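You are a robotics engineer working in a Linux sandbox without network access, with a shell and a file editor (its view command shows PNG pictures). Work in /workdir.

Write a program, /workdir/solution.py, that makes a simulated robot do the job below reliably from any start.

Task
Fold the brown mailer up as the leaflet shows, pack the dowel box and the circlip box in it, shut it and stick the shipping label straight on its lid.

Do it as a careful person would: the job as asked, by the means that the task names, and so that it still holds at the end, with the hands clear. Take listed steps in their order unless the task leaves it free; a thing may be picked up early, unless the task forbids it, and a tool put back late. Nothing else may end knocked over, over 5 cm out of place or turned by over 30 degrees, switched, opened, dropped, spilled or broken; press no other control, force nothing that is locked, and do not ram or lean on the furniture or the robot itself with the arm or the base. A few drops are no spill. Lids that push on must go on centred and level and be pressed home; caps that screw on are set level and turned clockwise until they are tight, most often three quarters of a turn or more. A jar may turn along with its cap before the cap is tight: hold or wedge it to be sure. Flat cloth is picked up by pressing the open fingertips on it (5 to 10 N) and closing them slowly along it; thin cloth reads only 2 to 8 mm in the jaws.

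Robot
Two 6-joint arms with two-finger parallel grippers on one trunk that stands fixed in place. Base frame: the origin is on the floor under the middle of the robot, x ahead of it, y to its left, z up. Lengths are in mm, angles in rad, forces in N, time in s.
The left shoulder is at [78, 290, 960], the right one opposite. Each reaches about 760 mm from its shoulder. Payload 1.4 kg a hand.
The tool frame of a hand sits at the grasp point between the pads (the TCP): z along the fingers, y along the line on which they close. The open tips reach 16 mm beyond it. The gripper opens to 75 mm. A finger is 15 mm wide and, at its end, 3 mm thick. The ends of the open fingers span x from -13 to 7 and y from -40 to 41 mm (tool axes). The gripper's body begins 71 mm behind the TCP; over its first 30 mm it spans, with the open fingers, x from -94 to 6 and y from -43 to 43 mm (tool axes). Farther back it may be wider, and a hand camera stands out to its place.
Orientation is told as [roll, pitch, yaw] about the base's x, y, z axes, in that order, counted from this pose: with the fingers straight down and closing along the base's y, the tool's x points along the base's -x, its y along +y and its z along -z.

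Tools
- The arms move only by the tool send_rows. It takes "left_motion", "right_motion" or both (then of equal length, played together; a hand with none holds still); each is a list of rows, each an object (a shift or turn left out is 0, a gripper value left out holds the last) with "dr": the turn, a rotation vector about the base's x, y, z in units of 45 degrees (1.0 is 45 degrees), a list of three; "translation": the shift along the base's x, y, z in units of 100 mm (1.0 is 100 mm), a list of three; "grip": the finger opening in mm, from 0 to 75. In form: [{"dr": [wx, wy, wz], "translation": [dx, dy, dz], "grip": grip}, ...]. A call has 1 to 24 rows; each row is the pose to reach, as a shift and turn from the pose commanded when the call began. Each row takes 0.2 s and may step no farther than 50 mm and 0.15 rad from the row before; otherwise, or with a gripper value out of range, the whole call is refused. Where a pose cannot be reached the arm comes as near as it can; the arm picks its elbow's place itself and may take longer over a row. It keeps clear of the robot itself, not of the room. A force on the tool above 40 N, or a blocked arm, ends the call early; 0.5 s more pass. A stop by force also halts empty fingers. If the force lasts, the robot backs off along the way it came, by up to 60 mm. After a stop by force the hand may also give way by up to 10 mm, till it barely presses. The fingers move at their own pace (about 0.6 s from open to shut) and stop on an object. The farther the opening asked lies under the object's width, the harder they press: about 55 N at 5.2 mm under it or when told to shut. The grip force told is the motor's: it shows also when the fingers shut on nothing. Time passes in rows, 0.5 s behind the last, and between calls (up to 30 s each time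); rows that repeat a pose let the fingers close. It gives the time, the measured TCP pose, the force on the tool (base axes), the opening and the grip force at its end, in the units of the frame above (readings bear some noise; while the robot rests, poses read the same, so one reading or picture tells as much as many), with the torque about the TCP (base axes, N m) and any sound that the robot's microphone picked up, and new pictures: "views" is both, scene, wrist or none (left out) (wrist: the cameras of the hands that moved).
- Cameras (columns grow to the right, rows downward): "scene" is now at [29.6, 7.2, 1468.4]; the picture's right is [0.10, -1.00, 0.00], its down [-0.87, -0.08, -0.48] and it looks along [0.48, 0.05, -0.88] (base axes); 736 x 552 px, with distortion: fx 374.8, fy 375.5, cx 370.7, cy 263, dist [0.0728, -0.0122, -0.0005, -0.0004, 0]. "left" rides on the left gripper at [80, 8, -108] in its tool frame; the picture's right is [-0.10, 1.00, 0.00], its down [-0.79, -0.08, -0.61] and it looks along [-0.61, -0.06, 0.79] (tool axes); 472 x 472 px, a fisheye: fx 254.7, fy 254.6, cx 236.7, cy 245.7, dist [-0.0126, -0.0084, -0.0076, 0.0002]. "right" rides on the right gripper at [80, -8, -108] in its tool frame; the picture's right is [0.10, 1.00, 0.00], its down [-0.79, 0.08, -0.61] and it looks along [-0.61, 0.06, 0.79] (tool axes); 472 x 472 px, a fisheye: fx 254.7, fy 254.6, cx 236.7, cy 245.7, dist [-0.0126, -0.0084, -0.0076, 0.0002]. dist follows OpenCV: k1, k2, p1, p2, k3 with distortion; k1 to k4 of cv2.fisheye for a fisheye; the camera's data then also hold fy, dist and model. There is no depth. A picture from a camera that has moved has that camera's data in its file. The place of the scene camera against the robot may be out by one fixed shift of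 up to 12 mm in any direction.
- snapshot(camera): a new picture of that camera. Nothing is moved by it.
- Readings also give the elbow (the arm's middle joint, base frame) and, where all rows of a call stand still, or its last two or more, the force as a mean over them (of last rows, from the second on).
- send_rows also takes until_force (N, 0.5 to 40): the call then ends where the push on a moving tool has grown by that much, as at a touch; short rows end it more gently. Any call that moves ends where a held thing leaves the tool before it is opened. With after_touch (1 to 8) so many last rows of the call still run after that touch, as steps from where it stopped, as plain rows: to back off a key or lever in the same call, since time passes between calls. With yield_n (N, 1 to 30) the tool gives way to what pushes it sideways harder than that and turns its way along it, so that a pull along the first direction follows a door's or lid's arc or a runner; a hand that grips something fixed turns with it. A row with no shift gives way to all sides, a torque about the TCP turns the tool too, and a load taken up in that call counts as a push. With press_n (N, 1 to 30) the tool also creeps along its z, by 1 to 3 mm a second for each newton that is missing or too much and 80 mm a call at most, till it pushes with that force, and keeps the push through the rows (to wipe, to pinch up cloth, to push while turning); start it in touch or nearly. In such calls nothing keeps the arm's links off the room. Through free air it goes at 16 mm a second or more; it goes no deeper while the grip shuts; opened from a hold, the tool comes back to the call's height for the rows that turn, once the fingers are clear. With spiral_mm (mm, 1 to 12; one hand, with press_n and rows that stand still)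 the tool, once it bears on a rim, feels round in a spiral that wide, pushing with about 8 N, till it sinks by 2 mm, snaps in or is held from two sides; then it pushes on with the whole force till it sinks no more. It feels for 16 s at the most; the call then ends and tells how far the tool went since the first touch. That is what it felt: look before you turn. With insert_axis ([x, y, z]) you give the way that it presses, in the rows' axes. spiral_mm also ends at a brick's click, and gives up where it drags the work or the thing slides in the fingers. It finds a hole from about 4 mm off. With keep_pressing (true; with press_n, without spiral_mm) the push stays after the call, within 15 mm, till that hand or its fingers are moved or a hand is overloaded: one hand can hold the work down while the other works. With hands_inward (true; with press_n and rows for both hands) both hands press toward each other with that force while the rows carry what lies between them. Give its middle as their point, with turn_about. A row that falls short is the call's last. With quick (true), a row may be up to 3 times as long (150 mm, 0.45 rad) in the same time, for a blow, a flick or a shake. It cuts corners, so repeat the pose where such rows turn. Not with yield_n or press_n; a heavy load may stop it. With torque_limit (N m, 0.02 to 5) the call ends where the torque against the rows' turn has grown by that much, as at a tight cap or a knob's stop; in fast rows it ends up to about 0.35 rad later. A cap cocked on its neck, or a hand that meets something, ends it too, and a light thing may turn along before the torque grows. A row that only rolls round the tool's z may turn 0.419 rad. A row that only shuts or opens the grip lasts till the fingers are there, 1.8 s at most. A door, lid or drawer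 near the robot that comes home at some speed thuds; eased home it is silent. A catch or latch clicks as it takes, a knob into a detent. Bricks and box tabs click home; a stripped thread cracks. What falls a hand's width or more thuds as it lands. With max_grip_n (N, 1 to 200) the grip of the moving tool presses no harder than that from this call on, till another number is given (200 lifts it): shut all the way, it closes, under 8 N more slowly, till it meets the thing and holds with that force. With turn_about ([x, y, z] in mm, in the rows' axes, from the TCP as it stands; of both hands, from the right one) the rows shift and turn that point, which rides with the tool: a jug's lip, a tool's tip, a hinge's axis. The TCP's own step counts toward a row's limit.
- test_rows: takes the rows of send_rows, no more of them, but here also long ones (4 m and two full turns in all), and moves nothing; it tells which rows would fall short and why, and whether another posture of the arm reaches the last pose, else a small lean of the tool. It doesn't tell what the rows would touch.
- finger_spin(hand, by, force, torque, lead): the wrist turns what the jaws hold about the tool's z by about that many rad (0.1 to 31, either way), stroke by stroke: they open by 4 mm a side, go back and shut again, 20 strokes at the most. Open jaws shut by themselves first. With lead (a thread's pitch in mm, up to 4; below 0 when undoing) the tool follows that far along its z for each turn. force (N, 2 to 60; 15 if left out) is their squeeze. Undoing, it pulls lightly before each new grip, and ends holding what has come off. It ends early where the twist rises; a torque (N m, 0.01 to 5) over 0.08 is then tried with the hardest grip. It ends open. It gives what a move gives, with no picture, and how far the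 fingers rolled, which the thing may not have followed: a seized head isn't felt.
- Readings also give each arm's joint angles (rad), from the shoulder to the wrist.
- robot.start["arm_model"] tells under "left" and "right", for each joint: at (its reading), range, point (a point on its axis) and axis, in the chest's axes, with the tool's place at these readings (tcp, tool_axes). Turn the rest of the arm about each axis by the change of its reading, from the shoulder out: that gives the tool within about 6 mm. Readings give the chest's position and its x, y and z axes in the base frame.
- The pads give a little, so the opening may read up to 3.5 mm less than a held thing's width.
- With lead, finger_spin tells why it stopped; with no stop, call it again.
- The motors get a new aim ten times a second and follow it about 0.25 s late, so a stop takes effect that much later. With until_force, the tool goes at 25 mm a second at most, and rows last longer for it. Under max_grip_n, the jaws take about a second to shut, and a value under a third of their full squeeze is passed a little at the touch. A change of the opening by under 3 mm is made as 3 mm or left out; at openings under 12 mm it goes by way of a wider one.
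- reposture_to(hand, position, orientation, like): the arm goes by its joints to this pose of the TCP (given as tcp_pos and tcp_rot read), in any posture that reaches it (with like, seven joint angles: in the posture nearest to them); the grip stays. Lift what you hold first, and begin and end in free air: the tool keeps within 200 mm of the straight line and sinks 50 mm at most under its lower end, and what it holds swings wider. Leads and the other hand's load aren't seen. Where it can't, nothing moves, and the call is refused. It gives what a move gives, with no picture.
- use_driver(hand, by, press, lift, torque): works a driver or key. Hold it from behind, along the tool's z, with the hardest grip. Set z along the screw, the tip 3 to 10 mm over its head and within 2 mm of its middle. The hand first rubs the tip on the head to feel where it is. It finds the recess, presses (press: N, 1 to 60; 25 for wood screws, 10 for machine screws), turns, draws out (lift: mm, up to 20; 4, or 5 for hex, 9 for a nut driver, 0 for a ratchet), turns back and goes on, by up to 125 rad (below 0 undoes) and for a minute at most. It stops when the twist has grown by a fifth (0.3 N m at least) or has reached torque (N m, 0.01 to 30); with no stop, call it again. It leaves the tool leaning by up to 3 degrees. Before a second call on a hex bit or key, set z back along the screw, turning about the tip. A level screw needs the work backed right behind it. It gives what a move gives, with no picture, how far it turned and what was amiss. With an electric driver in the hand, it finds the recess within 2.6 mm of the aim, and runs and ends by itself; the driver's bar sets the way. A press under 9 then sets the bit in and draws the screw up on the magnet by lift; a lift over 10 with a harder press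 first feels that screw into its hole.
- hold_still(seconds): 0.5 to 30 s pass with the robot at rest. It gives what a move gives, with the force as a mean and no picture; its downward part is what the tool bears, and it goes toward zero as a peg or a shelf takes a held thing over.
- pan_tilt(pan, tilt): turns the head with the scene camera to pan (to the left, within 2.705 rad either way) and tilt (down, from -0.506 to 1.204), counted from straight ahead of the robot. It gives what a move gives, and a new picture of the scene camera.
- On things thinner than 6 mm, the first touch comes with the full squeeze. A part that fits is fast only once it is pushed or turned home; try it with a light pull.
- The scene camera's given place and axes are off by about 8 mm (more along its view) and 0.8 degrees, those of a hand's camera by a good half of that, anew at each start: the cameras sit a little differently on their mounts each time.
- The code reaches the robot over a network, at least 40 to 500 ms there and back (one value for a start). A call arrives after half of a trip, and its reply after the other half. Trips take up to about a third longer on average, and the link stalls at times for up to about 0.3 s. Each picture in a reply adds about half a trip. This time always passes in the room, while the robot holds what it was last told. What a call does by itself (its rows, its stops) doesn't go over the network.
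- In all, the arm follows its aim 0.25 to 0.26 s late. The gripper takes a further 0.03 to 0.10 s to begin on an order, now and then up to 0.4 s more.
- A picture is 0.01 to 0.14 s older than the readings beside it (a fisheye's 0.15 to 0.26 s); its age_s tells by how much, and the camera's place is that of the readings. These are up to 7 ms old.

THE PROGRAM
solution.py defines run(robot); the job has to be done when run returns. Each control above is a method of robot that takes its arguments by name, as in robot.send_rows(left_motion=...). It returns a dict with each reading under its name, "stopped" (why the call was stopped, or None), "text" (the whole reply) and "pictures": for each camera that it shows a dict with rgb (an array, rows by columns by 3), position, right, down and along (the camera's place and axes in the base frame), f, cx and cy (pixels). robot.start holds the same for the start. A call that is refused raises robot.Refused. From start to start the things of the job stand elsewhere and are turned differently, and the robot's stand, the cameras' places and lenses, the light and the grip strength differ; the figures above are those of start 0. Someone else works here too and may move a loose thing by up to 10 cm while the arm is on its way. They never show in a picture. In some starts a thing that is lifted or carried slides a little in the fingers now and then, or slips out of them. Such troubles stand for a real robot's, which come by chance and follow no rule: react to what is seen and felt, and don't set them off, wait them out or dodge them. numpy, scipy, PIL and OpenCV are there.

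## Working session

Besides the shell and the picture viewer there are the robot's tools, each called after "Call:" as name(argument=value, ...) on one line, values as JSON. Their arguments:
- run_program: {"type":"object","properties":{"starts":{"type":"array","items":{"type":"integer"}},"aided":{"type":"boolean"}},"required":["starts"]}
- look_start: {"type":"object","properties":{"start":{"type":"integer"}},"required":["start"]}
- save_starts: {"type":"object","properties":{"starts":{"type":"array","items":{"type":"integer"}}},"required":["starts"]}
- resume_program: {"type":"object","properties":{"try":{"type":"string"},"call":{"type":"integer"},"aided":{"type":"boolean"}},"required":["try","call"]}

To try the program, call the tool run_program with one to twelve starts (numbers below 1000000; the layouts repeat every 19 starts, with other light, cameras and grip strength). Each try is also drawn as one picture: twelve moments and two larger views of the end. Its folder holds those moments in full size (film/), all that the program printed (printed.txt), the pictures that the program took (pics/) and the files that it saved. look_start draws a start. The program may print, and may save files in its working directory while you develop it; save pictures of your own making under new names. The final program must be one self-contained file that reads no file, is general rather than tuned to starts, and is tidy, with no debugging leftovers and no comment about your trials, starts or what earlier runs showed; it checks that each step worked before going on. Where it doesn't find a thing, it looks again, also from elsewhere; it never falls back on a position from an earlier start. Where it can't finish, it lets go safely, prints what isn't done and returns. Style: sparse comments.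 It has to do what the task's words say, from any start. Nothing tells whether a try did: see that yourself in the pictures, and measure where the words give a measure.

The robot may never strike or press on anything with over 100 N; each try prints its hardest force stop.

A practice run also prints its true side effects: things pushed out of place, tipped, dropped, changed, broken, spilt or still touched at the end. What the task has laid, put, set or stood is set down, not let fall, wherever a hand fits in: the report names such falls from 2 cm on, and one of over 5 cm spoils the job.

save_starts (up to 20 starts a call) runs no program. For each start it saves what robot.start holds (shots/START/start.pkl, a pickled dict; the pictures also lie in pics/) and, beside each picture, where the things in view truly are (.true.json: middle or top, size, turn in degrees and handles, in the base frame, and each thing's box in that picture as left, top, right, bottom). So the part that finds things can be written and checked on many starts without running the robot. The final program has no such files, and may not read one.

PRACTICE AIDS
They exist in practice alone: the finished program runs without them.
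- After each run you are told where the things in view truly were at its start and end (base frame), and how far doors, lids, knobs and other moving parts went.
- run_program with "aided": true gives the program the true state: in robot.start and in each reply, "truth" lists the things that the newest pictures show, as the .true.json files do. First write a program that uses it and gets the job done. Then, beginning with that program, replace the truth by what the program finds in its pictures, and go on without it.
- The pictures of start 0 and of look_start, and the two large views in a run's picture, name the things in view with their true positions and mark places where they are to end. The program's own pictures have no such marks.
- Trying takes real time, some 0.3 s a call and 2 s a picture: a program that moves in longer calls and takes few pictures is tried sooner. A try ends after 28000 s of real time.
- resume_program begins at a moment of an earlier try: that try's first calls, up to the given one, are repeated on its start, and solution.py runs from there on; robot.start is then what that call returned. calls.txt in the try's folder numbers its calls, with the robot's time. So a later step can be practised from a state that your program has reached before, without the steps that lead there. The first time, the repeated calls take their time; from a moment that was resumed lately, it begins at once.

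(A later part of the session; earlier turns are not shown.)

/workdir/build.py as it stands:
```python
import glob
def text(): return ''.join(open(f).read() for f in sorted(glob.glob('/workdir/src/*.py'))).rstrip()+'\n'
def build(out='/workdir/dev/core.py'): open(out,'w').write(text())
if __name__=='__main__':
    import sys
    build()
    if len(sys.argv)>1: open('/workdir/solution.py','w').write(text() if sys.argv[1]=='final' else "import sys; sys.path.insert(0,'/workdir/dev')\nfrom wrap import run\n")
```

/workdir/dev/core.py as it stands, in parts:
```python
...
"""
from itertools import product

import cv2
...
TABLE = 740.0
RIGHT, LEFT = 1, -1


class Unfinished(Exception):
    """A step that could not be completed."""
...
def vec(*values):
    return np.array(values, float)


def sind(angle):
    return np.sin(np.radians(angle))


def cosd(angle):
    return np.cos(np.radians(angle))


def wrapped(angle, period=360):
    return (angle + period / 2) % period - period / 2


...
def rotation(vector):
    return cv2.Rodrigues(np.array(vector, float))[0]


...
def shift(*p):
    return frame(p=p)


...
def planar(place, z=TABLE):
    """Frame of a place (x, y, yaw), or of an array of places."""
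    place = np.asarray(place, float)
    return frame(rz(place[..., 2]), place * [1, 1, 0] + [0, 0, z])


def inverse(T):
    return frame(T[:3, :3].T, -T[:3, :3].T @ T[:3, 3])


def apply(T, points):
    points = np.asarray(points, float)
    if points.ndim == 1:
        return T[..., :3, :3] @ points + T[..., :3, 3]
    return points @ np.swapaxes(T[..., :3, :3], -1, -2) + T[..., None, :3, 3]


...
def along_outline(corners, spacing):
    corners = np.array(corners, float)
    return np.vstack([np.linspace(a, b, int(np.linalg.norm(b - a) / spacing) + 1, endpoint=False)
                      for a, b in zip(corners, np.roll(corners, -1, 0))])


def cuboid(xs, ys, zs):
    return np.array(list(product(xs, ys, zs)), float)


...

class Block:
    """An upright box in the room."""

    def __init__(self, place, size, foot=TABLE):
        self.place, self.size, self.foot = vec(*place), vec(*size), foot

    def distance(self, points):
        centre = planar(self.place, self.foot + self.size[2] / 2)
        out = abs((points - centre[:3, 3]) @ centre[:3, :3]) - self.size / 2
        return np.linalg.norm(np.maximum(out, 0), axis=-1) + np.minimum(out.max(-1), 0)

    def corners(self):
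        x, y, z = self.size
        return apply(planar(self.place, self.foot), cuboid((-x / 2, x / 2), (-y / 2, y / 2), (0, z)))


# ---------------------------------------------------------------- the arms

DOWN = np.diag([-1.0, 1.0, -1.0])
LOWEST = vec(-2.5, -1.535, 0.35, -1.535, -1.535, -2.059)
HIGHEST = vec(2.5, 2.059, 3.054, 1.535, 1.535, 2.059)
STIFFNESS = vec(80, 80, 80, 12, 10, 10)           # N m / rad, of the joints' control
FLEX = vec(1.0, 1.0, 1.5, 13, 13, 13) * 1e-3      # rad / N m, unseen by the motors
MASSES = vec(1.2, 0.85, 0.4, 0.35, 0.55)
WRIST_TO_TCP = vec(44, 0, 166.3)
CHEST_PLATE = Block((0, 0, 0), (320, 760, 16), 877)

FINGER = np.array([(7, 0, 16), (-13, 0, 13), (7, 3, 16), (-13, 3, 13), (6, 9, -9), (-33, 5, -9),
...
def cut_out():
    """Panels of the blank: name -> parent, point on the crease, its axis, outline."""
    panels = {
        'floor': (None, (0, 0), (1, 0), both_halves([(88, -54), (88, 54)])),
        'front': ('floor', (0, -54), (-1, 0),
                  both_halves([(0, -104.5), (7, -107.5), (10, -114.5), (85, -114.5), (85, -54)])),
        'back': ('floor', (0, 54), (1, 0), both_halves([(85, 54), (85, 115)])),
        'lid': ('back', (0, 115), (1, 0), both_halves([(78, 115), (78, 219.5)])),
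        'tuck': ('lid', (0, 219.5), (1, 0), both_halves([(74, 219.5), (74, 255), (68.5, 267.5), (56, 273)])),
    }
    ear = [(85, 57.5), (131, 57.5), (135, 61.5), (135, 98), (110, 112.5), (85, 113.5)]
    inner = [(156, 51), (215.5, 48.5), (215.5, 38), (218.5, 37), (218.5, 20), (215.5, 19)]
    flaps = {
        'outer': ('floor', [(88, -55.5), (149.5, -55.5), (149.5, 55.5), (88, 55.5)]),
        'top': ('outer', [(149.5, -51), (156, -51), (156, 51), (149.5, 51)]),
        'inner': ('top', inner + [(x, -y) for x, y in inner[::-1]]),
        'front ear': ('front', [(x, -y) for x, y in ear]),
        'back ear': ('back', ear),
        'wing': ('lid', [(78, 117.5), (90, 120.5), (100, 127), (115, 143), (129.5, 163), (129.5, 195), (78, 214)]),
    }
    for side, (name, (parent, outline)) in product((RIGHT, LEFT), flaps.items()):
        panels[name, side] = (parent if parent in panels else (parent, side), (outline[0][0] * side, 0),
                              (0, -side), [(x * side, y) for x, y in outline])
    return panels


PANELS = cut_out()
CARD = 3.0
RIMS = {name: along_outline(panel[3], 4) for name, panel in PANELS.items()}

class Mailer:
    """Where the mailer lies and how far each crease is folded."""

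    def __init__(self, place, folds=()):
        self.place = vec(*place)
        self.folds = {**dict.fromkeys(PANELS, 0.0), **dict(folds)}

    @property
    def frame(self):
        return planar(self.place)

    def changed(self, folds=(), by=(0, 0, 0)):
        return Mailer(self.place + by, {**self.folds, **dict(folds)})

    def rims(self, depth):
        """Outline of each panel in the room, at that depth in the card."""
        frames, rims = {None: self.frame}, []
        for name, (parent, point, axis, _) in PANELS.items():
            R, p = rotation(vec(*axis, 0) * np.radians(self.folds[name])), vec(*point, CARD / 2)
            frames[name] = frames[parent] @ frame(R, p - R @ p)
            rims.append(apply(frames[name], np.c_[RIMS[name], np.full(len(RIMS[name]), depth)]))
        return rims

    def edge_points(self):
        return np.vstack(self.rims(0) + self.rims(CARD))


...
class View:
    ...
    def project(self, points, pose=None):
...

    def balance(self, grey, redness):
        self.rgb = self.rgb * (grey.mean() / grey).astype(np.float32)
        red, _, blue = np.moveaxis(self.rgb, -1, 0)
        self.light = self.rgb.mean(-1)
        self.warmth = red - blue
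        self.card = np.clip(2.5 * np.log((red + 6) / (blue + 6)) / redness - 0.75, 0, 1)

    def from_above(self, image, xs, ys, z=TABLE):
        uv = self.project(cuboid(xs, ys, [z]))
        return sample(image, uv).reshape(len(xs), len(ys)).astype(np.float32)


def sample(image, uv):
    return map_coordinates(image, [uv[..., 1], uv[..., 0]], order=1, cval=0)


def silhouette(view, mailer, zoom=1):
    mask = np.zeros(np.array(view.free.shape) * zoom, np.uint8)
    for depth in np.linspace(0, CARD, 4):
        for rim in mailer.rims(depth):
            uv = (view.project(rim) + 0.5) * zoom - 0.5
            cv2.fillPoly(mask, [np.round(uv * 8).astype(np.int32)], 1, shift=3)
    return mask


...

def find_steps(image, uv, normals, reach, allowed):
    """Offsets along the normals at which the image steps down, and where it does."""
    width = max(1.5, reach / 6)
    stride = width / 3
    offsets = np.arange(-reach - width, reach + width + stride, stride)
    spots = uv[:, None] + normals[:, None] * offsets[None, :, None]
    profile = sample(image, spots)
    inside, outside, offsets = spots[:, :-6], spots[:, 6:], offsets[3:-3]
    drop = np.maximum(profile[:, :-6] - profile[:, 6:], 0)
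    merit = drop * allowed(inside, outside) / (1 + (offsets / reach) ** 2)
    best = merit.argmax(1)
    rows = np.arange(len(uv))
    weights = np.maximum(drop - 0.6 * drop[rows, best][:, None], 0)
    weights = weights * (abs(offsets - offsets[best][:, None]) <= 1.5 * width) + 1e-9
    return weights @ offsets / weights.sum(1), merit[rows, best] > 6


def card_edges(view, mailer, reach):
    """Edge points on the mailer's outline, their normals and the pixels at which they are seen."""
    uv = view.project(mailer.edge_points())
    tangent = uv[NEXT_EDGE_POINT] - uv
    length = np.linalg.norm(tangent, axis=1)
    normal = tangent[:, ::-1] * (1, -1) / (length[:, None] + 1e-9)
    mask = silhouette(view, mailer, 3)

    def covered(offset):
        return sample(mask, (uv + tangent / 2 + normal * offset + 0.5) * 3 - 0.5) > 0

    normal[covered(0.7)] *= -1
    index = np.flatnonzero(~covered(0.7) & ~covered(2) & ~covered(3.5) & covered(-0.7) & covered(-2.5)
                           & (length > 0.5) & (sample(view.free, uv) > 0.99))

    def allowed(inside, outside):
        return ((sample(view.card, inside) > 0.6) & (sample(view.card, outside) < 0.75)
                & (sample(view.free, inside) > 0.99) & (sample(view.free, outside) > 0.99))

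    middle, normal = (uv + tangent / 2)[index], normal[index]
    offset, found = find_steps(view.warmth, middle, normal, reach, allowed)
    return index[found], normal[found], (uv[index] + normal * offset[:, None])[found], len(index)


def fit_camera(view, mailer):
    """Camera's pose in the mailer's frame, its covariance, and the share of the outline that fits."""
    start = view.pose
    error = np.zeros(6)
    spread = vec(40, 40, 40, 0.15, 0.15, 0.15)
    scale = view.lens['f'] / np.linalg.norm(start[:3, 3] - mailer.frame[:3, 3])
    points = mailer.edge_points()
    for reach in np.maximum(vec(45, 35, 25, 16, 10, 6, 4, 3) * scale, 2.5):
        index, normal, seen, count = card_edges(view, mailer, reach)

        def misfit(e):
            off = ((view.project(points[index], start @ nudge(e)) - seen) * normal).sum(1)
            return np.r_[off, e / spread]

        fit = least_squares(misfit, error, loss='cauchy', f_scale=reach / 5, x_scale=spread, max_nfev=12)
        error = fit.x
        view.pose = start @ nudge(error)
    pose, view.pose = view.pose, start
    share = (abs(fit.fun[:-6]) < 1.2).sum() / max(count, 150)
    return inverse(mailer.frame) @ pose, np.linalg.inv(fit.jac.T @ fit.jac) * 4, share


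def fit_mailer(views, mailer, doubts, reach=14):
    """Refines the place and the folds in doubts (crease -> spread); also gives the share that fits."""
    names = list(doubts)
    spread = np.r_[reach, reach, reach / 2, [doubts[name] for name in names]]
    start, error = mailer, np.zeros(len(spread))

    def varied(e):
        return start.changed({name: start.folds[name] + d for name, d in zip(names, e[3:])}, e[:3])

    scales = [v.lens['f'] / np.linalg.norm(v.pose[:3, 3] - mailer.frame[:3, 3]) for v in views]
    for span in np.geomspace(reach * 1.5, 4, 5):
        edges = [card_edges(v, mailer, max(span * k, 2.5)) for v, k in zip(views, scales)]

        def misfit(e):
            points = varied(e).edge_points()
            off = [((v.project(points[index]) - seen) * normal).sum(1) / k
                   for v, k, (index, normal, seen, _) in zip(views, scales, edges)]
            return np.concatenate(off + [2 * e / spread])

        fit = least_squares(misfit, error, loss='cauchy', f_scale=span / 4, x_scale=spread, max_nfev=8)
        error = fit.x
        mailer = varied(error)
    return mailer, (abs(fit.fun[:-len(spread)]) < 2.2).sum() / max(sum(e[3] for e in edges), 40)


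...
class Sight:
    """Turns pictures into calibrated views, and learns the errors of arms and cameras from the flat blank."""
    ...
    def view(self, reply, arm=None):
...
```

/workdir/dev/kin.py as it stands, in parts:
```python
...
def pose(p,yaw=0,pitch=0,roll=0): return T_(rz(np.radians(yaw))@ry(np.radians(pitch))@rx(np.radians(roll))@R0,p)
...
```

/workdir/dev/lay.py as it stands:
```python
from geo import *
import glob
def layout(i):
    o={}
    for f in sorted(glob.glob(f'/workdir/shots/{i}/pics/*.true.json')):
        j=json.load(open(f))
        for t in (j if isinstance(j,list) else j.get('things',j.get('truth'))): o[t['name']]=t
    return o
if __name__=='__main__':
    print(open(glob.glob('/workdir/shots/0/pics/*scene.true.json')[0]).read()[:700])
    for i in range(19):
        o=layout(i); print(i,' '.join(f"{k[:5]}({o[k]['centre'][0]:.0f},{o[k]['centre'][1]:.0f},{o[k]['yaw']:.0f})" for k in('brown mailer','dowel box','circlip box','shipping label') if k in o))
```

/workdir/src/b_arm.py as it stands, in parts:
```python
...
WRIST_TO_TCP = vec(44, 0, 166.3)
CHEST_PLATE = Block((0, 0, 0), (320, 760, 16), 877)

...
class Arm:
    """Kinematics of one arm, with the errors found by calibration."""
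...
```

```bash
cd /workdir; cp -r src /tmp/src_old; python - <<'E'
import re
p='src/a_geometry.py'; s=open(p).read()
s=s[:s.index('class Block:')]+'''class Block:
    """A cuboid that stands on a plane; ink names the colour by which it shows."""

    folds = {}

    def __init__(self, place, size, plane=shift(0, 0, TABLE), ink=None):
        self.place, self.size, self.plane, self.ink = vec(*place), vec(*size), plane, ink

    @property
    def frame(self):
        return self.plane @ planar(self.place, 0)

    def changed(self, folds=(), by=(0, 0, 0)):
        return Block(self.place + by, self.size, self.plane, self.ink)

    def distance(self, points):
        out = abs(apply(inverse(self.frame), points) - (0, 0, self.size[2] / 2)) - self.size / 2
        return np.linalg.norm(np.maximum(out, 0), axis=-1) + np.minimum(out.max(-1), 0)

    def outlines(self, layers=2):
        x, y, z = self.size
        corners = cuboid((-x / 2, x / 2), (-y / 2, y / 2), (0, z))
        faces = ((1, 3, 7, 5), (0, 1, 3, 2), (4, 5, 7, 6), (0, 1, 5, 4), (2, 3, 7, 6))
        return [apply(self.frame, along_outline(corners[list(face)], 4)) for face in faces[:5 if z else 1]]


'''
s=s.replace("RIGHT, LEFT = 1, -1\n","RIGHT, LEFT = 1, -1\nSIDES = (RIGHT, LEFT)\nUP = np.array([0, 0, 1.0])\n")
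s=s.replace("from itertools import product\n","from copy import copy\nfrom itertools import permutations, product\n")
open(p,'w').write(s)

p='src/b_arm.py'; s=open(p).read()
s=s.replace("Block((0, 0, 0), (320, 760, 16), 877)","Block((0, 0, 0), (320, 760, 16), shift(0, 0, 877))")
open(p,'w').write(s)

p='src/c_mailer.py'; s=open(p).read()
s=s[:s.index('    def rims(self, depth):')]+'''    def outlines(self, layers=2):
        """Outline of each panel in the room, at so many depths in the card."""
        frames, outlines = {None: self.frame}, []
        for name, (parent, point, axis, _) in PANELS.items():
            R, p = rotation(vec(*axis, 0) * np.radians(self.folds[name])), vec(*point, CARD / 2)
            frames[name] = frames[parent] @ frame(R, p - R @ p)
            outlines += [apply(frames[name], RIMS[name] + UP * depth) for depth in np.linspace(0, CARD, layers)]
        return outlines


'''
s=s.replace("RIMS = {name: along_outline(panel[3], 4) for name, panel in PANELS.items()}","RIMS = {name: along_outline([(x, y, 0) for x, y in panel[3]], 4) for name, panel in PANELS.items()}")
s=s.replace('''is folded."""

    def __init__''','''is folded."""

    ink = 'card'

    def __init__''').replace("product((RIGHT, LEFT), flaps.items())","product(SIDES, flaps.items())")
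open(p,'w').write(s)

p='src/d_vision.py'; s=open(p).read()
a=s.index('    def balance(self'); b=s.index('    def from_above')
s=s[:a]+'''    def balance(self, grey, redness):
        """Rates each pixel, from 0 to 1, as card, paper, green or blue print."""
        rgb = self.rgb * (grey.mean() / grey).astype(np.float32)
        red, green, blue = np.moveaxis(np.log(rgb + 6), -1, 0)
        self.light, self.redness = rgb.mean(-1), red - blue
        card = np.clip(2.5 * self.redness / redness - 0.75, 0, 1)
        self.colours = {'green': np.clip((green - np.maximum(red, blue - 0.03)) / 0.1 - 0.4, 0, 1),
                        'blue': np.clip(np.minimum(blue - red, 2 * (blue - green)) / 0.25 - 0.8, 0, 1)}
        white = max(np.percentile(self.light * (1 - card), 99.8), 1.5 * grey.mean())
        paper = np.clip(3 * (self.light - grey.mean()) / (white - grey.mean()) - 1, 0, 1) * (1 - card)
        self.inks = {'card': card, 'paper': closed(paper, 7),
                     **{name: closed(np.clip(colour + paper, 0, 1), 5) for name, colour in self.colours.items()}}
        self.strengths = {**{name: 60 * ink for name, ink in self.inks.items()}, 'card': rgb[..., 0] - rgb[..., 2]}

'''+s[b:]
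a=s.index('def silhouette('); b=s.index('def find_steps')
s=s[:a]+'''def closed(image, size):
    return cv2.morphologyEx(image.astype(np.float32), cv2.MORPH_CLOSE, np.ones((size, size), np.uint8))


def silhouette(view, shape, zoom=1):
    mask = np.zeros(np.array(view.free.shape) * zoom, np.uint8)
    for outline in shape.outlines(4):
        uv = (view.project(outline) + 0.5) * zoom - 0.5
        cv2.fillPoly(mask, [np.round(uv * 8).astype(np.int32)], 1, shift=3)
    return mask


def likeness(view, shape):
    """Pixels of its ink less other pixels within a shape's outline."""
    return float((silhouette(view, shape) * view.free * (2 * view.inks[shape.ink] - 1)).sum())


'''+s[b:]
a=s.index('def card_edges('); b=s.index('def fit_camera')
s=s[:a]+'''def seen_edges(view, shape, reach):
    """Which points lie on the shape's outline, their normals and the pixels at which they are seen."""
    outlines = [view.project(outline) for outline in shape.outlines()]
    uv = np.vstack(outlines)
    tangent = np.vstack([np.roll(outline, -1, 0) for outline in outlines]) - uv
    length = np.linalg.norm(tangent, axis=1)
    normal = tangent[:, ::-1] * (1, -1) / (length[:, None] + 1e-9)
    mask, ink = silhouette(view, shape, 3), view.inks[shape.ink]

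    def covered(offset):
        return sample(mask, (uv + tangent / 2 + normal * offset + 0.5) * 3 - 0.5) > 0

    normal[covered(0.7)] *= -1
    index = np.flatnonzero(~covered(0.7) & ~covered(2) & ~covered(3.5) & covered(-0.7) & covered(-2.5)
                           & (length > 0.5) & (sample(view.free, uv) > 0.99))

    def allowed(inside, outside):
        return ((sample(ink, inside) > 0.6) & (sample(ink, outside) < 0.75)
                & (sample(view.free, inside) > 0.99) & (sample(view.free, outside) > 0.99))

    middle, normal = (uv + tangent / 2)[index], normal[index]
    offset, found = find_steps(view.strengths[shape.ink], middle, normal, reach, allowed)
    return index[found], normal[found], (uv[index] + normal * offset[:, None])[found], len(index)


'''+s[b:]
s=s.replace("points = mailer.edge_points()\n","points = np.vstack(mailer.outlines())\n").replace("card_edges(view, mailer, reach)","seen_edges(view, mailer, reach)")
s=s[:s.index('def fit_mailer')]+'''def fit_shape(views, shape, doubts=(), reach=14):
    """Refines the place and the folds in doubts (crease -> spread); also gives the share that fits."""
    doubts = dict(doubts)
    spread = np.r_[reach, reach, reach / 2, list(doubts.values())]
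    start, error = shape, np.zeros(len(spread))

    def varied(e):
        return start.changed({name: start.folds[name] + d for name, d in zip(doubts, e[3:])}, e[:3])

    scales = [v.lens['f'] / np.linalg.norm(v.pose[:3, 3] - shape.frame[:3, 3]) for v in views]
    for span in np.geomspace(reach * 1.5, 4, 5):
        edges = [seen_edges(v, shape, max(span * k, 2.5)) for v, k in zip(views, scales)]

        def misfit(e):
            points = np.vstack(varied(e).outlines())
            off = [((v.project(points[index]) - seen) * normal).sum(1) / k
                   for v, k, (index, normal, seen, _) in zip(views, scales, edges)]
            return np.concatenate(off + [2 * e / spread])

        fit = least_squares(misfit, error, loss='cauchy', f_scale=span / 4, x_scale=spread, max_nfev=8)
        error = fit.x
        shape = varied(error)
    return shape, (abs(fit.fun[:-len(spread)]) < 2.2).sum() / max(sum(e[3] for e in edges), 30)


def search(view, shape, turns, radius, cell=4):
    """The best match of a shape's outline near its place, and how good that is, from -1 to 1."""
    eye, centre = view.pose[:3, 3], shape.frame[:3, 3]
    shadows = [[eye + (p - eye) * ((eye[2] - centre[2]) / (eye[2] - p[:, 2:])) - centre
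                for p in shape.changed(by=(0, 0, turn)).outlines(1)] for turn in turns]
    half = int(max(abs(np.vstack(shadow)).max() for shadow in shadows) / cell) + 5
    moves = np.arange(-(radius // cell), radius // cell + 1)
    steps = np.arange(moves[0] - half, moves[-1] + half + 1) * cell
    evidence = view.from_above((2 * view.inks[shape.ink] - 1) * view.free,
                               centre[0] + steps, centre[1] + steps, centre[2])
    best = (shape, -1)
    for turn, shadow in zip(turns, shadows):
        mask = np.zeros((2 * half + 1,) * 2, np.uint8)
        for outline in shadow:
            cv2.fillPoly(mask, [np.round(outline[:, 1::-1] / cell + half).astype(np.int32)], 1)
        template = 2.0 * mask - cv2.dilate(mask, np.ones((9, 9), np.uint8))
        match = cv2.matchTemplate(evidence, template.astype(np.float32), cv2.TM_CCORR) / abs(template).sum()
        _, value, _, (j, i) = cv2.minMaxLoc(match)
        if value > best[1]:
            best = (shape.changed(by=(moves[i] * cell, moves[j] * cell, turn)), value)
    return best


def find_blank(view):
    blank, value = search(view, Mailer((420, 0, 0)), range(-180, 180, 4), 300, 5)
    blank, share = fit_shape([view], blank)
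    return blank if value > 0.4 and share > 0.5 else None


def find_box(view, size, colour, near=(500, 0), radius=600):
    xs, ys = (np.arange(c - radius, c + radius, 4) for c in near)
    colours = cv2.blur(view.from_above(view.colours[colour] * view.free, xs, ys, TABLE + size[2]), (12, 12))
    colours[(xs < 150) | (xs > 850)] = 0
    _, amount, _, (j, i) = cv2.minMaxLoc(colours)
    box, value = search(view, Block((xs[i], ys[j], 0), size, ink=colour), range(-90, 90, 5), 36, 2)
    box, share = fit_shape([view], box, reach=6)
    return box if amount > 0.25 and value > 0.4 and share > 0.4 else None


def find_label(view, size, height):
    """The label on its feeder, with its Y pointing away from the robot."""
    start = Block((500, 0, 0), size, shift(0, 0, height), 'paper')
    label, value = search(view, start, range(-175, 0, 5), 540, 5)
    label, share = fit_shape([view], label, reach=8)
    return label if value > 0.5 and share > 0.4 else None


def find_leaflet(view):
    """A block behind the straight foot of the largest white thing."""
    xs, ys = np.arange(400, 1000, 4), np.arange(-700, 700, 4)
    white = (view.from_above(view.inks['paper'], xs, ys) > 0.5).astype(np.uint8)
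    contours = cv2.findContours(white, cv2.RETR_EXTERNAL, cv2.CHAIN_APPROX_SIMPLE)[0]
    hulls = [hull for hull in map(cv2.convexHull, contours) if cv2.contourArea(hull) > 1500]
    if not hulls:
        return None
    j, i = cv2.approxPolyDP(max(hulls, key=cv2.contourArea), 3, True)[:, 0].T
    corners = np.c_[xs[i], ys[j]]
    a, b = min(zip(corners, np.roll(corners, 1, 0)), key=lambda e: e[0][0] + e[1][0] - abs(e[0][1] - e[1][1]))
    yaw = wrapped(np.degrees(np.arctan2(*(b - a)[::-1])) + 90, 180)
    return Block((*(a + b) / 2 + 75 * vec(cosd(yaw), sind(yaw)), yaw), (150, np.linalg.norm(b - a), 350))


def find_table(view, inside):
    """The table's front edge, or as near as it is seen, and its right edge, from a point on it."""
    xs, ys = np.arange(inside[0], 100, -4), np.arange(-280, 400, 8)
    light = np.log(view.from_above(view.light, xs, ys) + 6)
    seen = view.from_above(view.free, xs, ys).mean(1) > 0.4
    ends = (abs(np.median(light[:-2] - light[2:], 1)) > 0.12) | ~seen[2:]
    front = xs[ends.argmax() + 1]
    xs, ys = np.arange(front + 30, front + 550, 8), np.arange(inside[1], -800, -4)
    redness = view.from_above(view.redness, xs, ys)
    return front, ys[np.percentile(redness[:, 4:] - redness[:, :-4], 35, 0).argmax() + 2]


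'''
open(p,'w').write(s)
E
python build.py; cat > /tmp/fnd.py <<'E'
import sys; sys.path.insert(0,'/workdir/dev')
import pickle,numpy as np,cv2,time
from core import *
from lay import layout
np.set_printoptions(precision=0,suppress=True)
items=[(i,pickle.load(open(f'runs/082_start{i}/log.pkl','rb'))[0]['r']) for i in (0,1,3,6,7,10)]
if len(sys.argv)>1: items=[(i,pickle.load(open(f'shots/{i}/start.pkl','rb'))) for i in range(19)]
for i,r in items:
    t=time.time(); s=Sight([Arm(RIGHT),Arm(LEFT)]); v=s.view(r); o=layout(i)
    def e(x,n,per=180):
        if x is None: return 'None'
        if n not in o: return '?'
        d=x.place-[*o[n]['centre'][:2],o[n]['yaw']]; d[2]=wrapped(d[2],per); return d
    m=find_blank(v); lf=find_leaflet(v)
    print(i,e(m,'brown mailer',360),e(find_box(v,(85,50,17),'green'),'dowel box'),e(find_box(v,(75,45,18),'blue'),'circlip box'),e(find_label(v,(60,80,0),815),'shipping label',360),'leaf',lf and (lf.place-[75,0,0],lf.size[1].round()),find_table(v,m.place),round(time.time()-t,1))
E
python /tmp/fnd.py; python /tmp/fnd.py all
```

```text
0 [5. 4. 1.] [16.  6.  3.] None [ 4. 13.  1.] leaf (array([652.,  11.,   2.]), np.float64(424.0)) (np.float64(204.11146639008643), np.float64(-384.87719336013754)) 1.4
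1 [25.  0.  1.] [28. -3. -0.] [25. -1. -4.] [24.  3. -0.] leaf (array([756., -80.,   0.]), np.float64(424.0)) (np.float64(259.6192988553195), np.float64(-490.56500673663015)) 1.5
3 [13. 15. -0.] [16. 12.  1.] [12. 14.  0.] [19. 22. -2.] leaf (array([674.,  14.,  -6.]), np.float64(422.0)) (np.float64(206.0494203187078), np.float64(-424.7911659134892)) 1.4
6 [ -5. -11.  -1.] [ -5. -20.  -1.] [-10. -19.  -0.] [  2. -10.  -1.] leaf (array([666.,  35.,  -4.]), np.float64(425.0)) (np.float64(200.42828440552933), np.float64(-460.86720787123375)) 1.5
7 [ 12. -12.   0.] [ 13. -14.  -1.] [ 15. -14.  -1.] [  9. -12.   1.] leaf (array([ 801., -144.,  -10.]), np.float64(419.0)) (np.float64(344.62466084237064), np.float64(-454.1212592947535)) 1.3
10 [ 17. -12.  -1.] [ 19. -14.   0.] [ 15. -13.   2.] [17. -9.  0.] leaf (array([646., -55.,  -1.]), np.float64(420.0)) (np.float64(208.3742553371116), np.float64(-457.5892027734184)) 1.0
0 [5. 4. 1.] [17.  4.  2.] None None leaf (array([652., -34.,   3.]), np.float64(332.0)) (np.float64(200.35988812612953), np.float64(-385.1862019699134)) 1.5
1 [25. -4.  1.] None [27. -7. -5.] [26. -2.  1.] leaf (array([758., -85.,  -1.]), np.float64(424.0)) (np.float64(260.0148566301049), np.float64(-539.4566562174772)) 1.5
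2 [ 14. -14.   0.] None None None leaf (array([557., 496., -16.]), np.float64(208.0)) (np.float64(299.82043329435), np.float64(-471.94849243357555)) 1.2
3 [12. 15.  0.] None [13. 14.  1.] None leaf (array([538., 525.,  35.]), np.float64(525.0)) (np.float64(205.0157120906597), np.float64(-420.84716455130825)) 1.1
4 [-5. -3.  1.] [ 0. -1.  3.] [ 2. -4.  0.] [ 164. -410.  -25.] leaf (array([500., 500.,   6.]), np.float64(298.0)) (np.float64(201.21146360386143), np.float64(-499.58986330862024)) 1.2
5 [-6. -2. -1.] None None [ 183. -227.   46.] leaf (array([796.,  87.,   4.]), np.float64(341.0)) (np.float64(330.3776321360325), np.float64(-336.81608598023064)) 1.3
6 [ -4. -12.  -1.] None None [  3. -10.  -0.] leaf (array([621., 460.,  36.]), np.float64(446.0)) (np.float64(205.27417897428006), np.float64(-462.0112481559868)) 1.3
7 [ 11. -14.   0.] [ 12. -17.   0.] [ 14. -16.  -1.] None leaf (array([502., 386.,  30.]), np.float64(445.0)) (np.float64(344.4534808858568), np.float64(-456.3940891539466)) 1.3
8 [-7.  3. -1.] [-11.  -0.  -1.] [-12.   4.  -3.] [ 1.  6. -1.] leaf (array([658., -39.,  -4.]), np.float64(421.0)) (np.float64(203.60220121595484), np.float64(-493.69100297087806)) 1.3
9 [14. -9.  0.] None None None leaf (array([486., 576.,   5.]), np.float64(253.0)) (np.float64(294.8004003235982), np.float64(-497.1747369001296)) 1.3
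10 [ 19. -11.  -1.] [ 21. -13.   1.] None [ -16. -534.    7.] leaf (array([677., 431.,  16.]), np.float64(513.0)) (np.float64(214.03974752163612), np.float64(-452.8053048377524)) 1.3
11 [-16.  -9.  -0.] None None None leaf (array([555., 424.,   7.]), np.float64(311.0)) (np.float64(270.9621832363195), np.float64(-442.0732933728421)) 1.2
12 [ -3. -21.  -0.] [  2. -23.  -0.] [  2. -25.  -1.] [  1. -10.  -0.] leaf (array([562., 419.,  23.]), np.float64(542.0)) (np.float64(234.31769945122983), np.float64(-465.49004020410854)) 1.5
13 [  3. -13.  -0.] [  1. -14.   0.] [  0. -11.  -4.] None leaf (array([622., 482.,   2.]), np.float64(432.0)) (np.float64(236.2762215279232), np.float64(-454.98762598207685)) 1.4
14 [ 3.  1. -0.] [7. 2. 1.] [ 3. -5. -5.] None leaf (array([742.,  42.,  -2.]), np.float64(400.0)) (np.float64(239.83186722584367), np.float64(-396.8217129565981)) 1.4
15 [  2. -12.   0.] [  4. -15.  -0.] [  0. -14.   4.] None leaf (array([529., 558.,  17.]), np.float64(134.0)) (np.float64(286.4235633390894), np.float64(-455.28168048658426)) 1.5
16 [  0. -11.   1.] [  4. -10.   2.] [ 4. -9.  0.] None leaf (array([601., 590., -11.]), np.float64(187.0)) (np.float64(288.1257951884456), np.float64(-399.94886299124903)) 1.5
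17 [-4.  3.  1.] [-1. -1. -0.] [-3.  1.  1.] None leaf (array([455., 416.,  15.]), np.float64(440.0)) (np.float64(204.18333238868576), np.float64(-83.92025354211255)) 1.5
18 [-1. -2.  0.] None [  5. -10.  -1.] None leaf (array([631., 507.,  39.]), np.float64(432.0)) (np.float64(283.32763632633583), np.float64(-451.031310635205)) 1.4
```

```bash
cd /workdir; cat > /tmp/ink.py <<'E'
import sys; sys.path.insert(0,'/workdir/dev')
import pickle,numpy as np,cv2,time
from core import *
from lay import layout
rows=[]
for i in (0,1,3,7,10):
    r=pickle.load(open(f'runs/082_start{i}/log.pkl','rb'))[0]['r']; s=Sight([Arm(RIGHT),Arm(LEFT)]); v=s.view(r); o=layout(i); row=[]
    for n,c in (('dowel box','green'),('circlip box','blue'),('shipping label','paper')):
        u,w=v.project(np.array(o[n]['centre'])).astype(int); sl=np.s_[w-32:w+32,u-32:u+32]
        row+=[v.rgb[sl][...,::-1],np.dstack([v.inks[c][sl]*255,v.inks[c][sl]*255,v.colours.get(c,v.inks[c])[sl]*255])]
    rows.append(np.hstack(row))
cv2.imwrite('v/a.png',cv2.resize(np.vstack(rows).astype(np.uint8),None,fx=2.5,fy=2.5,interpolation=cv2.INTER_NEAREST))
E
python /tmp/ink.py
```

```text
(no output)
```

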